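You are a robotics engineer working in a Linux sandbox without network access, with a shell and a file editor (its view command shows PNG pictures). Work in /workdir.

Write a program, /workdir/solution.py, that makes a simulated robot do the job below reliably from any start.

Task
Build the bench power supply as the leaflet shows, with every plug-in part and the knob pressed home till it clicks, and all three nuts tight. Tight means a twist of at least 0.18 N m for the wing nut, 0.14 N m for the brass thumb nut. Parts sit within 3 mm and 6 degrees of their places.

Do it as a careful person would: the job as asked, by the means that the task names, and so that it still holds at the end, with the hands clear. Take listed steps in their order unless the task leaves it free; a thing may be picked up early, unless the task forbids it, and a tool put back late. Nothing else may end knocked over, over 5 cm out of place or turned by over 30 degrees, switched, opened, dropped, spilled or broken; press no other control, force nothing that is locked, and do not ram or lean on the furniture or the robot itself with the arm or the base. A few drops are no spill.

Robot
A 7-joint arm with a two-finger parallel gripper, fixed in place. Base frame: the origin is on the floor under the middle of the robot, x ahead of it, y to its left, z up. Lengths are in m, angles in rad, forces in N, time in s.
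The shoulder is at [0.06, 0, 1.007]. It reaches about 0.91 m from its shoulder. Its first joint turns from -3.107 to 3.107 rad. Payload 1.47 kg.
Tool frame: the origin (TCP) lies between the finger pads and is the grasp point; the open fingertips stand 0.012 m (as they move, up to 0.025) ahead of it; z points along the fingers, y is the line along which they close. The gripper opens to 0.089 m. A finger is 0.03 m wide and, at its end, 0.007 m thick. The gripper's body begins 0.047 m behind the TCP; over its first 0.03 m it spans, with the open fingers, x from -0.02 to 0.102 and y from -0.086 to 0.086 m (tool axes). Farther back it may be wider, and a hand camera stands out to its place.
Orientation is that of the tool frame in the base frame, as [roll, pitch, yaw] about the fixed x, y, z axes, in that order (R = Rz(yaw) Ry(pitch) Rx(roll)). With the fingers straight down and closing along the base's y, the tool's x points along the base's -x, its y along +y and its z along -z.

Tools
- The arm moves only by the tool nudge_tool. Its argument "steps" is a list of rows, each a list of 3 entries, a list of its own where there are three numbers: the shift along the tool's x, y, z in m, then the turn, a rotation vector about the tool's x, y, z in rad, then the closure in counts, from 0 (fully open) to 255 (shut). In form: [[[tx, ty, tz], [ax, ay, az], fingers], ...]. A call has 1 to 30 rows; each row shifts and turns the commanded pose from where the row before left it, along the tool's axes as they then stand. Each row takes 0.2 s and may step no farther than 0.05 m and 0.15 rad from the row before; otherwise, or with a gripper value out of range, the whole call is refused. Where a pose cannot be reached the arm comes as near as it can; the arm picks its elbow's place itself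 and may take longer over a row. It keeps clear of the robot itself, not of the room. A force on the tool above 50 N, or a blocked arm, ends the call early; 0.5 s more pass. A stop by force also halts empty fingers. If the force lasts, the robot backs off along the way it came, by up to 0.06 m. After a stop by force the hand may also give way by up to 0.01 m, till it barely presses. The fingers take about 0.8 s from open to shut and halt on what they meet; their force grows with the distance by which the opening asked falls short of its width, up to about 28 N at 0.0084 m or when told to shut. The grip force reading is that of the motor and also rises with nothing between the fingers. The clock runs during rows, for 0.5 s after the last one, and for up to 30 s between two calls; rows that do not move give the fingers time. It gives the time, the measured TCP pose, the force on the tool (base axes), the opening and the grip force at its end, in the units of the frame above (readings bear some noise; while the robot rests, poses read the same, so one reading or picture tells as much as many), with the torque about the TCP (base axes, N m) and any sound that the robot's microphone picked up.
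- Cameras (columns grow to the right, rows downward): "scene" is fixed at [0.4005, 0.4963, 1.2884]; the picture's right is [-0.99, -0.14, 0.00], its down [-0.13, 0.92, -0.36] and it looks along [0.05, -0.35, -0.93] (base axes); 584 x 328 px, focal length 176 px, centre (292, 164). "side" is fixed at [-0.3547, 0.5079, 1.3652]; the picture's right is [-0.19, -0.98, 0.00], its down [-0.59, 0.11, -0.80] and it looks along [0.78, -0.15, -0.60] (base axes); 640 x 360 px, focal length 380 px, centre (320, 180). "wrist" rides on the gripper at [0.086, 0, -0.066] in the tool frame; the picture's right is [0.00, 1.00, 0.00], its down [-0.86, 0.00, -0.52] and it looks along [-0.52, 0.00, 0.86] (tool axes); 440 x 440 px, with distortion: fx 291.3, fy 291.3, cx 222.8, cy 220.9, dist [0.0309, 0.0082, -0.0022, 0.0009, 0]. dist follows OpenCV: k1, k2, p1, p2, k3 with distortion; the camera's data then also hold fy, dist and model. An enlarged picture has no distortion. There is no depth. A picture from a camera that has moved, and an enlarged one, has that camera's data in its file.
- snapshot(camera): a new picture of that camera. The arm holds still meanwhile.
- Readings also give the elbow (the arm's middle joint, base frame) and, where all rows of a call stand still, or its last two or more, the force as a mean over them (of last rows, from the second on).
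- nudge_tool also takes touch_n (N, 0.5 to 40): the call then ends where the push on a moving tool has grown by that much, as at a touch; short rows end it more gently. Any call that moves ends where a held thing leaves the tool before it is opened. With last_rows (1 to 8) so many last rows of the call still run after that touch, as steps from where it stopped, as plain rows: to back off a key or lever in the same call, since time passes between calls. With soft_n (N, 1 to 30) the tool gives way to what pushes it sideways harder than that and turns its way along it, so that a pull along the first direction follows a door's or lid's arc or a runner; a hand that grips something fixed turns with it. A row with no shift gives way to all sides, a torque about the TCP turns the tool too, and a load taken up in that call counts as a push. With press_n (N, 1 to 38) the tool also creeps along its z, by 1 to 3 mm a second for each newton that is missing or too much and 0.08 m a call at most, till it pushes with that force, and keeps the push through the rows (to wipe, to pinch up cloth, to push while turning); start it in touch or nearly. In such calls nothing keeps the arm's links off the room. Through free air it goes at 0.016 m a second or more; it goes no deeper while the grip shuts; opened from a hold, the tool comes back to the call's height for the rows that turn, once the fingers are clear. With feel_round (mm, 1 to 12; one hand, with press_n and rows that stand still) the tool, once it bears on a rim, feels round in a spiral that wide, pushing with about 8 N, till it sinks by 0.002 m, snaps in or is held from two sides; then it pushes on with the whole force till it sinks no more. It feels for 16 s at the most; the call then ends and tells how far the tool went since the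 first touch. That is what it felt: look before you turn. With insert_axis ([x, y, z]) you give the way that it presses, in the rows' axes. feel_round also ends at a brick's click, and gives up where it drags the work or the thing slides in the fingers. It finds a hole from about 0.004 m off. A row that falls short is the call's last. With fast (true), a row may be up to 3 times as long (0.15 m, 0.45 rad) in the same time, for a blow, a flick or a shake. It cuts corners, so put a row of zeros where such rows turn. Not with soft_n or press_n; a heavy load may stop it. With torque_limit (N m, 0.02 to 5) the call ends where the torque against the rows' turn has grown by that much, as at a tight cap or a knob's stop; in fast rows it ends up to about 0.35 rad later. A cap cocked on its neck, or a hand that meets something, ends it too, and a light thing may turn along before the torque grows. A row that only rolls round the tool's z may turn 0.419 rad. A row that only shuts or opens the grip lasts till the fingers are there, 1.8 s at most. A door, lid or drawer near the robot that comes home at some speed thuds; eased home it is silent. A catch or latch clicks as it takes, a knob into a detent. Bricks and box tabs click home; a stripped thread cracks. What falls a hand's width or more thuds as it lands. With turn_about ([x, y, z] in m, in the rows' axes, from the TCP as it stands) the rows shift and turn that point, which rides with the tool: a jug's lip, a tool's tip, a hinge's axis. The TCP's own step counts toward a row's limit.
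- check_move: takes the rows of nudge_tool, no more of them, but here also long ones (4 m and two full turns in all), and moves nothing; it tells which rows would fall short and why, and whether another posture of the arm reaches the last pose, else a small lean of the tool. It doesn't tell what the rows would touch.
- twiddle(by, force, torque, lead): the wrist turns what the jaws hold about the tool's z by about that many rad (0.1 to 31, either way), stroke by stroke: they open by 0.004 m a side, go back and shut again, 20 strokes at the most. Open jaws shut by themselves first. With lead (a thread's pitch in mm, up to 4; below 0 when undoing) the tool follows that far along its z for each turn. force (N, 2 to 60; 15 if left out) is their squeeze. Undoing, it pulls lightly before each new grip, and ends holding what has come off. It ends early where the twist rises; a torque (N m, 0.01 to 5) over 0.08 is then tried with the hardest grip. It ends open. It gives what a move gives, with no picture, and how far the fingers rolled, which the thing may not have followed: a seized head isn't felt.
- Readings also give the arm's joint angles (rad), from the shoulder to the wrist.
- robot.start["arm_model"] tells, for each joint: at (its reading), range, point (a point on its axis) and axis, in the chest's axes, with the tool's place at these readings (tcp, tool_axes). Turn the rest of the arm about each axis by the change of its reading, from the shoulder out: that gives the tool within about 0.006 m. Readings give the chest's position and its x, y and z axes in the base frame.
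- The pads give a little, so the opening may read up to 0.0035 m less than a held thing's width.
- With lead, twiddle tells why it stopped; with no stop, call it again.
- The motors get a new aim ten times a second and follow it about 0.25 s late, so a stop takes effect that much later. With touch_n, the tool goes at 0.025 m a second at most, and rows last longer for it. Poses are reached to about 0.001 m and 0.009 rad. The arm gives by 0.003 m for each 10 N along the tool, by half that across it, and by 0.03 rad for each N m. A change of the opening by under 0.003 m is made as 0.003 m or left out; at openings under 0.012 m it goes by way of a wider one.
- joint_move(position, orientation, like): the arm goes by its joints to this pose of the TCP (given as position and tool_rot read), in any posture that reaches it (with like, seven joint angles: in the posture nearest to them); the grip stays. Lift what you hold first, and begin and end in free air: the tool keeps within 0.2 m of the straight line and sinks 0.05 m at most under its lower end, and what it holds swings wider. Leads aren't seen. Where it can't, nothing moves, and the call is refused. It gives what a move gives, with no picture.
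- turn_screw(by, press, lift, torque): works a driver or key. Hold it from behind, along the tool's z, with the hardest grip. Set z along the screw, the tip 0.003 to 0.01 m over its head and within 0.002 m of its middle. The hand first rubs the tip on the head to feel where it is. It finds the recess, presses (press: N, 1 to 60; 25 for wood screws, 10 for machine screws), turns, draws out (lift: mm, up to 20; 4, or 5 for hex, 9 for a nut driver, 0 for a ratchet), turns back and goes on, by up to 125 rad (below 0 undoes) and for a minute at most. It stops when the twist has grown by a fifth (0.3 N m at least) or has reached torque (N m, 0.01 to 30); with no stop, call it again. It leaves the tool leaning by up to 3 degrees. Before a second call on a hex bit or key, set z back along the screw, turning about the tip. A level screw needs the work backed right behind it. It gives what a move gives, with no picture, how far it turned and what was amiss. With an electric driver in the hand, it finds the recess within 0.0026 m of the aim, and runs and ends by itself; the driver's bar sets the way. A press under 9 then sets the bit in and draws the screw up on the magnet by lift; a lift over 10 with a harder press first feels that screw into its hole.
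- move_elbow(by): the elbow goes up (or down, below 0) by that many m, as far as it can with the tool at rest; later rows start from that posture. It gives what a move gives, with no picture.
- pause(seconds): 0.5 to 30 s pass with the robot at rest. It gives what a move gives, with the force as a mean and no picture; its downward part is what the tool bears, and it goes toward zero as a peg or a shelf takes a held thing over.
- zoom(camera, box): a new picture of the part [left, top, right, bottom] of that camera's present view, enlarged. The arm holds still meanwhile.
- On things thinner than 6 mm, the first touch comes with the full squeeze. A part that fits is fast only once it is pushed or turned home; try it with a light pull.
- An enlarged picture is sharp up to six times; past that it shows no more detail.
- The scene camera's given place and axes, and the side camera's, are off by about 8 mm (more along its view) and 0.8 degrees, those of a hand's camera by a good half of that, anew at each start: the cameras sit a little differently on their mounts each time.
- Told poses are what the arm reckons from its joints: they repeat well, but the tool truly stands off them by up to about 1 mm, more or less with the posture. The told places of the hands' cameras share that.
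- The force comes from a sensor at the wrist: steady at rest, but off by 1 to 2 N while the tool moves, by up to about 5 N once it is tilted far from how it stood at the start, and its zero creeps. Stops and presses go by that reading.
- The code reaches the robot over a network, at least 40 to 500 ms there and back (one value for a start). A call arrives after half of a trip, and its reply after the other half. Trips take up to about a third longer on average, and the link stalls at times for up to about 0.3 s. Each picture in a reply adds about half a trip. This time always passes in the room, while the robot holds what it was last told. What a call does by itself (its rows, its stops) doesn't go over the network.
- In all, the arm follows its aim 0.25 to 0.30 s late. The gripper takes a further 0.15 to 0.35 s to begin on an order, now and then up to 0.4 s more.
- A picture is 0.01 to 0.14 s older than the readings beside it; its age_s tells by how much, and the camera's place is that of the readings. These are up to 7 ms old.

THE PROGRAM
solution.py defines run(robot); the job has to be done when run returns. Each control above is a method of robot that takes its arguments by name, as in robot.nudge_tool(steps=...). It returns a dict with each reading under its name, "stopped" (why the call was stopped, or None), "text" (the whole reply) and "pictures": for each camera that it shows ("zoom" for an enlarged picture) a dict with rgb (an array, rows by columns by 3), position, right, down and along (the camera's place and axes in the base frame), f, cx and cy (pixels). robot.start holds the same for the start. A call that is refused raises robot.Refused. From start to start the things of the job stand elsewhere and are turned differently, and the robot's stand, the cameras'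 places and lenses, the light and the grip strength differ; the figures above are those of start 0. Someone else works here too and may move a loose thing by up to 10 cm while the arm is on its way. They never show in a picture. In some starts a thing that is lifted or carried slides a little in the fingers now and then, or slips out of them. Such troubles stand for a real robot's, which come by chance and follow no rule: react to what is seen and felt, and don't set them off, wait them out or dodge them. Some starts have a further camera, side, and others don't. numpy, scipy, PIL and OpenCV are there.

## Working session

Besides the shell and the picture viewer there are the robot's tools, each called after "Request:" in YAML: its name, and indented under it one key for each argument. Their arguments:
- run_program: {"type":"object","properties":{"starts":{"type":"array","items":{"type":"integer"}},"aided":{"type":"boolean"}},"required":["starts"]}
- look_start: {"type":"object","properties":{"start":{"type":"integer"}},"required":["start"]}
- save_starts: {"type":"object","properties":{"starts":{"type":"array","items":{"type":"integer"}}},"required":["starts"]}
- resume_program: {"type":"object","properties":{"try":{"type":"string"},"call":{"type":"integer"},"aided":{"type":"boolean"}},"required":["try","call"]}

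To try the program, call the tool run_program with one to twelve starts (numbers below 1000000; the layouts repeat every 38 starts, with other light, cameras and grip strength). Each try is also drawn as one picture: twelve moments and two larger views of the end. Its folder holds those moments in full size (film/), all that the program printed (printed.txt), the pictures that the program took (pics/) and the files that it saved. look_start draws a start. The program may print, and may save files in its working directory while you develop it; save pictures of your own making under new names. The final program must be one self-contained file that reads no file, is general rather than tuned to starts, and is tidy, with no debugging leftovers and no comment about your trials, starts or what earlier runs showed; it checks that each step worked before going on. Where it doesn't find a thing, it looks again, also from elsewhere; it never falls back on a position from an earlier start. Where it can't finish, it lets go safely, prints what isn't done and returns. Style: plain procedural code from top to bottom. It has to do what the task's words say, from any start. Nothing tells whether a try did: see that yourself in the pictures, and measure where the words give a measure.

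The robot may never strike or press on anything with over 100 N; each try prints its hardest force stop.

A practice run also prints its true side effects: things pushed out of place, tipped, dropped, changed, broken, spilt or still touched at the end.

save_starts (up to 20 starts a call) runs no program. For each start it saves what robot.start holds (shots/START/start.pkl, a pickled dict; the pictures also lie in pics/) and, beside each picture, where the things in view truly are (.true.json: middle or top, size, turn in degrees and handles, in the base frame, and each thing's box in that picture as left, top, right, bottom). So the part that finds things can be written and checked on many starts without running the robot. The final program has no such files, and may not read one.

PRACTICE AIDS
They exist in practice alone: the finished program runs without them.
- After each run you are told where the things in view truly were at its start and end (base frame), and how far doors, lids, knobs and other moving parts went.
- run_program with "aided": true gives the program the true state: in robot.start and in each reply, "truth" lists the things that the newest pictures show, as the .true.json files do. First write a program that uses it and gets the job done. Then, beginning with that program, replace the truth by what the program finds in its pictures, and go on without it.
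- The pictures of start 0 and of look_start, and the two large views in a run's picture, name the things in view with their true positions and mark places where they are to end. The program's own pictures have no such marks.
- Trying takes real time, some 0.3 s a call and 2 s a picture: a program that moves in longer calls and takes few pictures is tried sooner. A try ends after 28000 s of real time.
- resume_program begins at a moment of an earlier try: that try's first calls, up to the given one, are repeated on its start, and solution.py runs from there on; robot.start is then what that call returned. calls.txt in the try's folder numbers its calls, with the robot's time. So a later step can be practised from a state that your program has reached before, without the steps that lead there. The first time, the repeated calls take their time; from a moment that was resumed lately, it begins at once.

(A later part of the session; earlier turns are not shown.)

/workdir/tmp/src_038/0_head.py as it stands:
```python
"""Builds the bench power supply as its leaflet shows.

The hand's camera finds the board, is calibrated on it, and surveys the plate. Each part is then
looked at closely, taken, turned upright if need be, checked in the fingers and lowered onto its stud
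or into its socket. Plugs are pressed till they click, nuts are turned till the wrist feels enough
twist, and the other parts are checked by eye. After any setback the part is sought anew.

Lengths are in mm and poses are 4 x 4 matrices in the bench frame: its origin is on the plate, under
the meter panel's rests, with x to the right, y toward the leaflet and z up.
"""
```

Request:
run_program:
  starts: [79,41,3,56]
  aided: true

```text
start 79: the program ran to its end; ended at 541 s after 294 calls; force stops 0; side effects: none; picture: runs/040_start79/film.png
truly, at the start (base frame, m): red rubber pad middle [0.268, 0.65, 0.762], turned -45.0 degrees; copper ring transformer middle [0.192, 0.595, 0.765], turned 116.0 degrees; steel clamp disc middle [0.141, 0.523, 0.764], turned -45.0 degrees; white spacer middle [0.808, 0.145, 0.768], turned 55.0 degrees; white spacer middle [0.743, 0.152, 0.768], turned 140.0 degrees; black meter panel middle [0.36, 0.261, 0.77], turned -45.0 degrees; wing nut middle [0.373, 0.579, 0.757], turned -56.0 degrees; orange plug-in relay middle [0.616, 0.074, 0.761], turned 16.0 degrees; white plug-in relay middle [0.633, 0.202, 0.761], turned -173.0 degrees; purple plug-in relay middle [0.764, 0.211, 0.761], turned 134.0 degrees; red blade fuse middle [0.17, 0.45, 0.756], turned -93.0 degrees; yellow blade fuse middle [0.206, 0.463, 0.756], turned 141.0 degrees; finned rectifier middle [0.247, 0.531, 0.765], turned 29.0 degrees; green regulator card middle [0.696, 0.109, 0.782], turned -45.0 degrees; green terminal block middle [0.783, 0.087, 0.746], turned 66.0 degrees; blue can capacitor middle [0.504, 0.064, 0.763], turned 122.0 degrees
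truly, at the end (base frame, m): red rubber pad middle [0.268, 0.65, 0.762], turned -45.0 degrees; copper ring transformer middle [0.192, 0.595, 0.765], turned 116.0 degrees; steel clamp disc middle [0.141, 0.523, 0.764], turned -45.0 degrees; white spacer middle [0.808, 0.145, 0.768], turned 55.0 degrees; white spacer middle [0.743, 0.152, 0.768], turned 140.0 degrees; black meter panel middle [0.36, 0.261, 0.77], turned -45.0 degrees; wing nut middle [0.373, 0.579, 0.757], turned -56.0 degrees; orange plug-in relay middle [0.616, 0.073, 0.761], turned 16.0 degrees; white plug-in relay middle [0.633, 0.202, 0.761], turned -173.0 degrees; purple plug-in relay middle [0.764, 0.211, 0.761], turned 134.0 degrees; red blade fuse middle [0.385, 0.439, 0.779], turned 135.0 degrees; yellow blade fuse middle [0.418, 0.407, 0.779], turned 135.0 degrees; finned rectifier middle [0.247, 0.531, 0.765], turned 29.0 degrees; green regulator card middle [0.696, 0.109, 0.782], turned -45.0 degrees; green terminal block middle [0.783, 0.087, 0.746], turned 66.0 degrees; blue can capacitor middle [0.504, 0.064, 0.763], turned 122.0 degrees
red fuse: LEANED on purpose
Not done: rubber pad, transformer, clamp disc, wing nut, capacitor, capacitor, rectifier, terminal block, regulator card, orange relay, white relay, purple relay, spacer, spacer, meter panel, thumb nut, thumb nut, knob

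start 41: the program ran to its end; ended at 729 s after 334 calls; force stops 0; side effects: none; picture: runs/040_start41/film.png
truly, at the start (base frame, m): red rubber pad middle [0.268, 0.65, 0.762], turned -45.0 degrees; copper ring transformer middle [0.192, 0.595, 0.765], turned 116.0 degrees; steel clamp disc middle [0.141, 0.523, 0.764], turned -45.0 degrees; white spacer middle [0.808, 0.145, 0.768], turned 55.0 degrees; white spacer middle [0.743, 0.152, 0.768], turned 140.0 degrees; black meter panel middle [0.36, 0.261, 0.77], turned -45.0 degrees; wing nut middle [0.373, 0.579, 0.757], turned -56.0 degrees; orange plug-in relay middle [0.616, 0.074, 0.761], turned 16.0 degrees; white plug-in relay middle [0.633, 0.202, 0.761], turned -173.0 degrees; purple plug-in relay middle [0.764, 0.211, 0.761], turned 134.0 degrees; red blade fuse middle [0.17, 0.45, 0.756], turned -93.0 degrees; yellow blade fuse middle [0.206, 0.463, 0.756], turned 141.0 degrees; finned rectifier middle [0.247, 0.531, 0.765], turned 29.0 degrees; green regulator card middle [0.696, 0.109, 0.782], turned -45.0 degrees; green terminal block middle [0.783, 0.087, 0.746], turned 66.0 degrees; blue can capacitor middle [0.504, 0.064, 0.763], turned 122.0 degrees
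truly, at the end (base frame, m): red rubber pad middle [0.268, 0.65, 0.762], turned -45.0 degrees; copper ring transformer middle [0.192, 0.595, 0.765], turned 116.0 degrees; steel clamp disc middle [0.141, 0.523, 0.764], turned -45.0 degrees; white spacer middle [0.808, 0.145, 0.768], turned 55.0 degrees; white spacer middle [0.743, 0.152, 0.768], turned 140.0 degrees; black meter panel middle [0.36, 0.261, 0.77], turned -45.0 degrees; wing nut middle [0.373, 0.579, 0.757], turned -56.0 degrees; orange plug-in relay middle [0.616, 0.073, 0.761], turned 16.0 degrees; white plug-in relay middle [0.633, 0.202, 0.761], turned -173.0 degrees; purple plug-in relay middle [0.764, 0.211, 0.761], turned 134.0 degrees; red blade fuse middle [0.386, 0.439, 0.779], turned 135.0 degrees; yellow blade fuse middle [0.418, 0.407, 0.779], turned 135.0 degrees; finned rectifier middle [0.247, 0.531, 0.765], turned 29.0 degrees; green regulator card middle [0.696, 0.109, 0.782], turned -45.0 degrees; green terminal block middle [0.783, 0.087, 0.746], turned 66.0 degrees; blue can capacitor middle [0.504, 0.064, 0.763], turned 122.0 degrees
red fuse: LEANED on purpose
Not done: rubber pad, transformer, clamp disc, wing nut, capacitor, capacitor, rectifier, terminal block, regulator card, orange relay, white relay, purple relay, spacer, spacer, meter panel, thumb nut, thumb nut, knob

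start 3: the program ran to its end; ended at 533 s after 295 calls; force stops 0; side effects: none; picture: runs/040_start3/film.png
truly, at the start (base frame, m): red rubber pad middle [0.268, 0.65, 0.762], turned -45.0 degrees; copper ring transformer middle [0.192, 0.595, 0.765], turned 116.0 degrees; steel clamp disc middle [0.141, 0.523, 0.764], turned -45.0 degrees; white spacer middle [0.808, 0.145, 0.768], turned 55.0 degrees; white spacer middle [0.743, 0.152, 0.768], turned 140.0 degrees; black meter panel middle [0.36, 0.261, 0.77], turned -45.0 degrees; wing nut middle [0.373, 0.579, 0.757], turned -56.0 degrees; orange plug-in relay middle [0.616, 0.074, 0.761], turned 16.0 degrees; white plug-in relay middle [0.633, 0.202, 0.761], turned -173.0 degrees; purple plug-in relay middle [0.764, 0.211, 0.761], turned 134.0 degrees; red blade fuse middle [0.17, 0.45, 0.756], turned -93.0 degrees; yellow blade fuse middle [0.206, 0.463, 0.756], turned 141.0 degrees; finned rectifier middle [0.247, 0.531, 0.765], turned 29.0 degrees; green regulator card middle [0.696, 0.109, 0.782], turned -45.0 degrees; green terminal block middle [0.783, 0.087, 0.746], turned 66.0 degrees; blue can capacitor middle [0.504, 0.064, 0.763], turned 122.0 degrees
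truly, at the end (base frame, m): red rubber pad middle [0.268, 0.65, 0.762], turned -45.0 degrees; copper ring transformer middle [0.192, 0.595, 0.765], turned 116.0 degrees; steel clamp disc middle [0.141, 0.523, 0.764], turned -45.0 degrees; white spacer middle [0.808, 0.145, 0.768], turned 55.0 degrees; white spacer middle [0.743, 0.152, 0.768], turned 140.0 degrees; black meter panel middle [0.36, 0.261, 0.77], turned -45.0 degrees; wing nut middle [0.373, 0.579, 0.757], turned -56.0 degrees; orange plug-in relay middle [0.616, 0.073, 0.761], turned 16.0 degrees; white plug-in relay middle [0.633, 0.202, 0.761], turned -173.0 degrees; purple plug-in relay middle [0.764, 0.211, 0.761], turned 134.0 degrees; red blade fuse middle [0.385, 0.439, 0.779], turned 135.0 degrees; yellow blade fuse middle [0.418, 0.407, 0.779], turned 135.0 degrees; finned rectifier middle [0.247, 0.531, 0.765], turned 29.0 degrees; green regulator card middle [0.696, 0.109, 0.782], turned -45.0 degrees; green terminal block middle [0.783, 0.087, 0.746], turned 66.0 degrees; blue can capacitor middle [0.504, 0.064, 0.763], turned 122.0 degrees
red fuse: LEANED on purpose
Not done: rubber pad, transformer, clamp disc, wing nut, capacitor, capacitor, rectifier, terminal block, regulator card, orange relay, white relay, purple relay, spacer, spacer, meter panel, thumb nut, thumb nut, knob

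start 56: the program ran to its end; ended at 577 s after 290 calls; force stops 0; side effects: none; picture: runs/040_start56/film.png
truly, at the start (base frame, m): red rubber pad middle [0.549, 0.42, 0.762], turned -90.0 degrees; copper ring transformer middle [0.459, 0.42, 0.765], turned -90.0 degrees; steel clamp disc middle [0.369, 0.42, 0.764], turned -90.0 degrees; white spacer middle [0.447, -0.077, 0.768], turned -60.0 degrees; white spacer middle [0.522, -0.166, 0.768], turned -93.0 degrees; black meter panel middle [0.339, 0.08, 0.77], turned -90.0 degrees; wing nut middle [0.553, 0.277, 0.757], turned 165.0 degrees; orange plug-in relay middle [0.463, -0.183, 0.761], turned -86.0 degrees; white plug-in relay middle [0.439, -0.222, 0.761], turned 99.0 degrees; purple plug-in relay middle [0.482, -0.138, 0.761], turned 133.0 degrees; red blade fuse middle [0.496, 0.352, 0.756], turned 17.0 degrees; yellow blade fuse middle [0.385, 0.174, 0.756], turned -62.0 degrees; finned rectifier middle [0.44, 0.341, 0.765], turned -10.0 degrees; green regulator card middle [0.469, -0.265, 0.782], turned -90.0 degrees; green terminal block middle [0.336, -0.245, 0.757], turned 42.0 degrees; blue can capacitor middle [0.28, -0.239, 0.759], turned 155.0 degrees
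truly, at the end (base frame, m): red rubber pad middle [0.549, 0.42, 0.762], turned -90.0 degrees; copper ring transformer middle [0.459, 0.42, 0.765], turned -90.0 degrees; steel clamp disc middle [0.369, 0.42, 0.764], turned -90.0 degrees; white spacer middle [0.447, -0.077, 0.768], turned -60.0 degrees; white spacer middle [0.522, -0.166, 0.768], turned -93.0 degrees; black meter panel middle [0.339, 0.08, 0.77], turned -90.0 degrees; wing nut middle [0.553, 0.277, 0.757], turned 165.0 degrees; orange plug-in relay middle [0.463, -0.183, 0.761], turned -86.0 degrees; white plug-in relay middle [0.439, -0.222, 0.761], turned 99.0 degrees; purple plug-in relay middle [0.482, -0.138, 0.761], turned 133.0 degrees; red blade fuse middle [0.483, 0.188, 0.779], turned -90.0 degrees; yellow blade fuse middle [0.483, 0.143, 0.779], turned -90.0 degrees; finned rectifier middle [0.44, 0.341, 0.765], turned -10.0 degrees; green regulator card middle [0.469, -0.265, 0.782], turned -90.0 degrees; green terminal block middle [0.336, -0.245, 0.757], turned 41.0 degrees; blue can capacitor middle [0.28, -0.238, 0.759], turned 153.0 degrees
red fuse: LEANED on purpose
Not done: rubber pad, transformer, clamp disc, wing nut, capacitor, capacitor, rectifier, terminal block, regulator card, orange relay, white relay, purple relay, spacer, spacer, meter panel, thumb nut, thumb nut, knob
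```

```bash
cd /workdir; for s in 79 41 3 56; do echo "== $s"; grep -E "LEAN|pinched|  press|search|seat |SETBACK|CRASH| move " runs/040_start$s/log.txt | cut -c1-170 | awk '!/ move /|| NR%2' ; done; python - <<'EOF'
import glob,os,re,cv2,numpy as np
ims=[]
for s in (79,41,3,56):
    L=open(f'runs/040_start{s}/log.txt').read().split('\n')
    calls=[l.split() for l in open(f'runs/040_start{s}/calls.txt')]
    zooms=[int(c[0]) for c in calls if c[-1]=='zoom']
    fs=[f for n,f in sorted((int(os.path.basename(f).split('_')[0]),f) for f in glob.glob(f'runs/040_start{s}/pics/*_zoom.png'))]
    for l in L:
        if 'LEAN short' in l:
            n=int(l.split()[0]); k=[i for i,z in enumerate(zooms) if z>n][0]
            ims.append(cv2.resize(cv2.imread(fs[k]),(300,300)))
while len(ims)%4: ims.append(ims[0]*0)
cv2.imwrite('tmp/t.png',np.vstack([np.hstack(ims[i:i+4]) for i in range(0,len(ims),4)]))
EOF
```

```text
== 79
  45   survey wing nut c0.70 e0.74 LEAN [-214.82  234.08    7.13] up [ 0.34  0.94 -0.04] 
  45   survey white relay c0.83 e0.84 LEAN [234.14 151.48  10.99] up [1.   0.03 0.  ] 
  45  move yellow fuse shift 0.39 0 0 w 29 drop 0.0 [36. 36.] tcp in part [ 0.   21.91 14.  ] to [-190.64   22.87    5.1 ]
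  49   close yellow fuse c0.84 e0.87 LEAN [-251.13   33.82    4.86] up [0.   1.   0.05] [ 0.08  0.16 -0.24] [ 2.56  0.42 -0.03] 
  49  move yellow fuse shift 0.40 2 0 w 29 drop 0.0 [36. 36.] tcp in part [ 0.   23.14 14.  ] to [-190.64   22.87    5.1 ]
  71  move yellow fuse hold 0.43 59h 30l w 29 drop 0.0 [36. 36.] tcp in part [-0.   21.51 24.26] to [-200.   90.    8.]
  97  move yellow fuse mount 0.01 0 0 w 10.2 drop 0.0 [17.2 17.2] tcp in part [ 0.   -0.   35.91] to [-61.75 144.06  19.96]
 113 LEAN short (0.3866591094380283, True)
 123   pinched 10.4 [1.6, 1.1, 1.9]
 124    press 23 {'soft_n': 3} [-61.75 144.22  55.1 ] aim [-0.01 -1.18  0.23] [-1.4, -2.4, 22.7] [0.01, 0.0, -0.04] 0.0104 ['heard: snap']
 127  move red fuse shift 0.39 0 0 w 29 drop 0.0 [36. 36.] tcp in part [ 0.   21.91 11.  ] to [-190.57   28.98    5.1 ]
 133   close red fuse c0.87 e0.90 LEAN [-267.86   -0.81    4.94] up [-0.    1.    0.05] [-0.29  0.03 -0.16] [-2.02  2.3  -0.2 ] 
 133  move red fuse shift 0.39 3h 0 w 29 drop 0.0 [36. 36.] tcp in part [ 0.   23.14 11.  ] to [-190.57   28.98    5.1 ]
 153   close red fuse c0.84 e0.86 LEAN [-198.45   26.43    5.57] up [-0.04  1.    0.  ] [-0.16 -0.01  0.39] [1.98 1.15 0.16] 
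 173  move red fuse mount 0.02 0 0 w 10.2 drop 0.0 [17.2 17.2] tcp in part [ 0.   -0.   35.91] to [-107.75  144.07   19.93]
 195 LEAN short (-0.17046645209771327, False)
 198 SETBACK red fuse LEANED on purpose 
 211   seat red fuse c0.80 e0.41  [-107.82  143.06   26.58] up [ 0. -0.  1.] [-0.07  0.19  0.15] [-0.14 -0.03 -0.04] 
 211   search red fuse c0.55 e0.51 LEAN [-107.39  141.45   33.28] up [-0.05  0.97  0.22] 
 211   search red fuse c0.60 e0.49 LEAN [-107.17  141.23   35.54] up [0.03 0.85 0.52] 
 241   seat red fuse c0.32 e0.40  [-106.48  145.32   25.72] up [-0. -0.  1.] [ 0.07  0.05 -0.71] [-0.06  0.09  0.76] 
 241   search red fuse c0.40 e0.44 LEAN [-107.17  141.46   33.64] up [-0.    0.99  0.17] 
 241   search red fuse c0.46 e0.44 LEAN [-107.22  142.14   35.08] up [0.   0.93 0.37] 
 281   seat red fuse c0.61 e0.38  [-107.73  142.98   33.1 ] up [ 0. -0.  1.] [0.03 0.1  0.27] [-0.1  -0.    0.29] 
 281   search red fuse c0.61 e0.51 LEAN [-107.33  142.86   36.32] up [0.  0.8 0.6] 
 281   search red fuse c0.71 e0.45 LEAN [-107.26  141.65   36.5 ] up [0.03 0.64 0.77] 
 288   pinched 10.4 [0.5, -0.1, 0.6]
 289    press 23 {'soft_n': 3} [-107.8   143.73   53.27] aim [ 0.12 -1.2   0.24] [-0.8, -0.8, 21.3] [-0.05, 0.06, -0.04] 0.0104 ['heard: snap']
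== 41
  45   survey clamp disc c0.92 e0.61 LEAN [-340.79   29.3    13.46] up [ 0.13 -0.    0.99] 
  45   survey red fuse c0.72 e0.74 LEAN [-268.5    -1.75    4.41] up [0.01 1.   0.04] 
  45   survey knob c0.70 e0.69 LEAN [-218.04  121.85    9.97] up [-0.07 -0.13  0.99] 
  45   survey wing nut c0.62 e0.62 LEAN [-216.29  233.25    6.73] up [ 0.31  0.95 -0.01] 
  45   survey terminal block c0.86 e0.72 LEAN [422.29 175.59  -5.29] up [ 1.   -0.03  0.02] 
  49   close yellow fuse c0.87 e0.87 LEAN [-252.5    33.69    5.21] up [0.02 1.   0.05] [-0.09  0.65  0.11] [ 2.98  1.2  -0.24] 
  65  move yellow fuse hold 0.45 59h 30l w 29 drop 0.0 [36. 36.] tcp in part [-0.   21.51 24.26] to [-200.   90.    8.]
  71   close yellow fuse c0.89 e0.90 LEAN [-198.25   25.47    5.05] up [-0.02  1.    0.04] [-0.25 -0.96  0.  ] [1.67 1.33 1.21] 
  71  move yellow fuse hold 0.45 57h 30l w 29 drop 0.0 [36. 36.] tcp in part [ 0.   21.51 24.26] to [-200.   90.    8.]
  97  move yellow fuse mount 0.01 0 0 w 10.2 drop 0.0 [17.2 17.2] tcp in part [ 0.    0.   35.91] to [-62.71 143.93  20.05]
 113 LEAN short (-0.09931165337605563, False)
 123   pinched 10.4 [1.5, 1.1, 0.9]
 124    press 23 {'soft_n': 3} [-62.   144.43  53.95] aim [-0.48 -1.59  0.31] [-1.7, -1.8, 22.5] [-0.15, -0.04, -0.04] 0.0104 ['heard: snap']
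 127  move red fuse shift 0.38 2 0 w 29 drop 0.0 [36. 36.] tcp in part [ 0.   23.14 11.  ] to [-190.59   23.02    5.1 ]
 147  move red fuse hold 0.44 60h 30l w 29 drop 0.0 [36. 36.] tcp in part [ 0.   21.51 24.26] to [-200.   90.    8.]
 153   close red fuse c0.82 e0.86 LEAN [-197.5    19.96    5.03] up [0.01 1.   0.08] [ 0.49 -0.17 -0.11] [-2.11  4.37  0.44] 
 153  move red fuse hold 0.41 55h 30l w 29 drop 0.0 [36. 36.] tcp in part [-0.   20.5  28.51] to [-200.   90.    8.]
 179  move red fuse mount 0.01 0 0 w 10.2 drop 0.0 [17.2 17.2] tcp in part [-0.    0.   35.91] to [-108.71  143.95   20.09]
 195 LEAN short (0.11727320993191626, False)
 198 SETBACK red fuse LEANED on purpose 
 211   seat red fuse c0.79 e0.45  [-108.37  142.94   27.1 ] up [0. 0. 1.] [-0.07 -0.22  0.12] [ 0.18 -0.07  0.04] 
 211   search red fuse c0.49 e0.45  [-107.55  136.65   33.23] up [-0.  1. -0.] 
 211   search red fuse c0.72 e0.55 LEAN [-105.26  141.47   40.67] up [ 0.01 -0.51  0.86] 
 241   seat red fuse c0.25 e0.39  [-107.46  145.12   25.98] up [-0.   -0.01  1.  ] [ 0.04  0.37 -0.61] [-0.35 -0.    0.79] 
 241   search red fuse c0.42 e0.42 LEAN [-108.05  141.4    35.25] up [0.   0.92 0.38] 
 241   search red fuse c0.44 e0.47 LEAN [-106.25  141.77   40.06] up [0.01 0.58 0.81] 
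 281   seat red fuse c0.39 e0.44  [-107.81  145.3    25.74] up [-0. -0.  1.] [ 0.09  0.14 -0.85] [-0.13  0.01  0.13] 
 281   search red fuse c0.51 e0.48 LEAN [-107.94  142.43   35.47] up [0.   0.91 0.41] 
 281   search red fuse c0.41 e0.47  [-108.52  140.98   32.61] up [0. 1. 0.] 
 321   seat red fuse c0.59 e0.43  [-107.97  142.96   32.19] up [ 0. -0.  1.] [-0.07  0.21  0.4 ] [-0.17 -0.13  0.42] 
 321   search red fuse c0.57 e0.52 LEAN [-108.05  142.78   36.49] up [-0.    0.79  0.62] 
 321   search red fuse c0.58 e0.50 LEAN [-103.77  142.77   40.47] up [ 0.   -0.51  0.86] 
 328   pinched 10.4 [0.5, 0.0, 0.6]
 329    press 23 {'soft_n': 3} [-108.72  143.83   53.94] aim [ 0.44 -1.13  0.24] [0.3, -0.5, 21.7] [-0.08, 0.15, 0.01] 0.0104 ['heard: snap']
== 3
  46   survey wing nut c0.68 e0.73 LEAN [-215.86  234.      6.23] up [ 0.3   0.95 -0.  ] 
  50   close yellow fuse c0.87 e0.94 LEAN [-252.03   33.89    4.99] up [0.01 1.   0.05] [ 0.12  0.15 -0.11] [ 2.56  0.64 -0.29] 
  66  move yellow fuse hold 0.45 59h 30l w 29 drop 0.0 [36. 36.] tcp in part [ 0.   21.51 24.26] to [-200.   90.    8.]
  92  move yellow fuse mount 0.02 0 0 w 10.2 drop 0.0 [17.2 17.2] tcp in part [-0.    0.   35.91] to [-62.26 144.13  19.98]
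 114 LEAN short (0.08575095897718654, False)
 124   pinched 10.4 [2.0, 1.9, 0.8]
 125    press 23 {'soft_n': 3} [-61.88 144.53  53.78] aim [-0.4  -1.58  0.31] [-2.2, -3.0, 23.2] [-0.1, -0.04, 0.03] 0.0104 ['heard: snap']
 134  move red fuse shift 0.37 0 0 w 29 drop 0.0 [36. 36.] tcp in part [-0.   21.91 11.  ] to [-257.12    6.08    5.1 ]
 154  move red fuse hold 0.43 60h 30l w 29 drop 0.0 [36. 36.] tcp in part [ 0.   21.51 24.26] to [-200.   90.    8.]
 180  move red fuse mount 0.01 0 0 w 10.2 drop 0.0 [17.2 17.2] tcp in part [ 0.    0.   35.91] to [-108.26  144.16   19.97]
 196 LEAN short (0.13643822053871446, True)
 199 SETBACK red fuse LEANED on purpose 
 212   seat red fuse c0.78 e0.42  [-108.23  143.18   25.96] up [-0. -0.  1.] [ 0.03  0.21 -0.52] [-0.14  0.04  0.34] 
 212   search red fuse c0.63 e0.49 LEAN [-109.07  142.43   36.25] up [-0.03  0.72  0.7 ] 
 212   search red fuse c0.53 e0.46  [-108.73  141.67   32.52] up [-0.  1. -0.] 
 242   seat red fuse c0.29 e0.38  [-108.29  145.47   26.3 ] up [ 0. -0.  1.] [-0.03  0.1  -0.17] [-0.08 -0.05  0.24] 
 242   search red fuse c0.43 e0.40 LEAN [-109.3   141.94   36.08] up [0.01 0.85 0.52] 
 242   search red fuse c0.42 e0.43 LEAN [-107.93  141.27   35.62] up [0.01 0.91 0.42] 
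 282   seat red fuse c0.58 e0.44  [-108.33  142.98   32.58] up [ 0. -0.  1.] [-0.07  0.01  0.11] [-0.01 -0.08  0.33] 
 282   search red fuse c0.41 e0.45 LEAN [-108.58  136.69   34.97] up [ 0.05  1.   -0.08] 
 282   search red fuse c0.55 e0.57 LEAN [-108.19  143.05   36.32] up [0.  0.8 0.6] 
 289   pinched 10.4 [0.4, 0.1, 0.1]
 290    press 23 {'soft_n': 3} [-108.92  144.07   53.34] aim [ 0.94 -1.27  0.28] [-0.7, -1.7, 21.9] [-0.07, 0.06, 0.02] 0.0104 ['heard: snap']
== 56
  46   survey wing nut c0.72 e0.84 LEAN [-195.83  213.89    6.84] up [0.33 0.95 0.01] 
  46   survey capacitor c0.55 e0.84 LEAN [318.26 -58.62   7.95] up [-0.01  0.93  0.36] 
  46  move yellow fuse shift 0.37 0 0 w 29 drop 0.0 [36. 36.] tcp in part [ 0.   21.91 11.  ] to [-227.74   19.58    5.1 ]
  50   close yellow fuse c0.90 e0.90 LEAN [-93.75  45.83   4.84] up [-0.01  1.    0.07] [ 0.02  0.16 -0.26] [-3.69 -1.18 -0.46] 
  50  move yellow fuse shift 0.37 3l 0 w 29 drop 0.0 [36. 36.] tcp in part [-0.   23.14 11.  ] to [-227.74   19.58    5.1 ]
  70   close yellow fuse c0.90 e0.89 LEAN [-221.64   13.72    4.93] up [0.   1.   0.06] [-0.18 -0.02 -0.2 ] [-2.4  -2.82 -0.56] 
  76  move yellow fuse shift 0.41 0 0 w 29 drop 0.0 [36. 36.] tcp in part [ 0.   21.91 11.  ] to [-222.11   22.      5.1 ]
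  82   close yellow fuse c0.90 e0.92 LEAN [-221.76   13.73    5.04] up [0.   1.   0.06] [-0.12  0.16 -0.06] [-2.3  -2.63  0.  ] 
 107    press 9 {'feel_round': 2.0} [-199.01   89.15    8.35] aim [0. 0. 0.] [-0.9, 1.5, 0.6] [-0.15, -0.04, 0.11] 0.0288 ['the tool went since the first touch: [-0.0013,
 116  move yellow fuse mount 0.01 0 0 w 10.2 drop 0.0 [17.2 17.2] tcp in part [ 0.    0.   35.91] to [-61.77 144.06  19.98]
 132 LEAN short (0.0863451272454796, False)
 142   pinched 10.4 [0.2, 0.1, 0.8]
 143    press 23 {'soft_n': 3} [-62.39 143.62  53.12] aim [ 0.95 -0.93  0.24] [-1.1, -0.5, 22.9] [-0.16, 0.27, 0.0] 0.0104 ['heard: snap']
 146  move red fuse hold 0.33 51h 37l w 29 drop 0.0 [36. 36.] tcp in part [ 0.   22.6  25.31] to [-200.   90.    8.]
 171  move red fuse mount 0.02 0 0 w 10.2 drop 0.0 [17.2 17.2] tcp in part [-0.   -0.   35.91] to [-107.77  144.15   19.98]
 193 LEAN short (0.23104230952691296, True)
 196 SETBACK red fuse LEANED on purpose 
 207   seat red fuse c0.68 e0.43  [-108.82  143.93   26.64] up [ 0. -0.  1.] [-0.25  0.18  0.16] [-0.15 -0.21 -0.83] 
 207   search red fuse c0.57 e0.50 LEAN [-107.78  146.95   35.91] up [0.   0.86 0.51] 
 207   search red fuse c0.49 e0.51  [-108.23  151.63   33.1 ] up [ 0.  1. -0.] 
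 237   seat red fuse c0.63 e0.43  [-106.56  144.53   26.41] up [0. 0. 1.] [ 0.   -0.02 -0.47] [ 0.02 -0.02 -0.43] 
 237   search red fuse c0.49 e0.46 LEAN [-108.61  146.48   34.12] up [-0.11  0.94 -0.31] 
 237   search red fuse c0.60 e0.50 LEAN [-107.32  144.6    36.38] up [-0.02  0.84  0.55] 
 277   seat red fuse c0.70 e0.44  [-107.9   145.01   32.81] up [-0. -0.  1.] [ 0.27  0.06 -0.47] [-0.05  0.22  0.28] 
 277   search red fuse c0.54 e0.49 LEAN [-107.54  145.35   35.41] up [-0.01  0.92  0.4 ] 
 277   search red fuse c0.61 e0.55 LEAN [-107.48  144.91   36.33] up [-0.   0.8  0.6] 
 284   pinched 10.4 [3.4, 0.0, 3.3]
 285    press 23 {'soft_n': 3} [-108.14  144.49   55.35] aim [ 0.71 -1.29  0.29] [-0.5, -0.4, 23.0] [-0.22, 0.16, 0.02] 0.0104 ['heard: snap']
```

```bash
cd /workdir && python final.py && cp solution.py tmp/final_041.py && rm -rf tmp/src_041 && cp -r src tmp/src_041 && grep -c debug solution.py; diff tmp/final_038.py solution.py | grep -c '^[<>]'
```

```text
2408 lines; longest 119 ; over 120: 0
0
88
```

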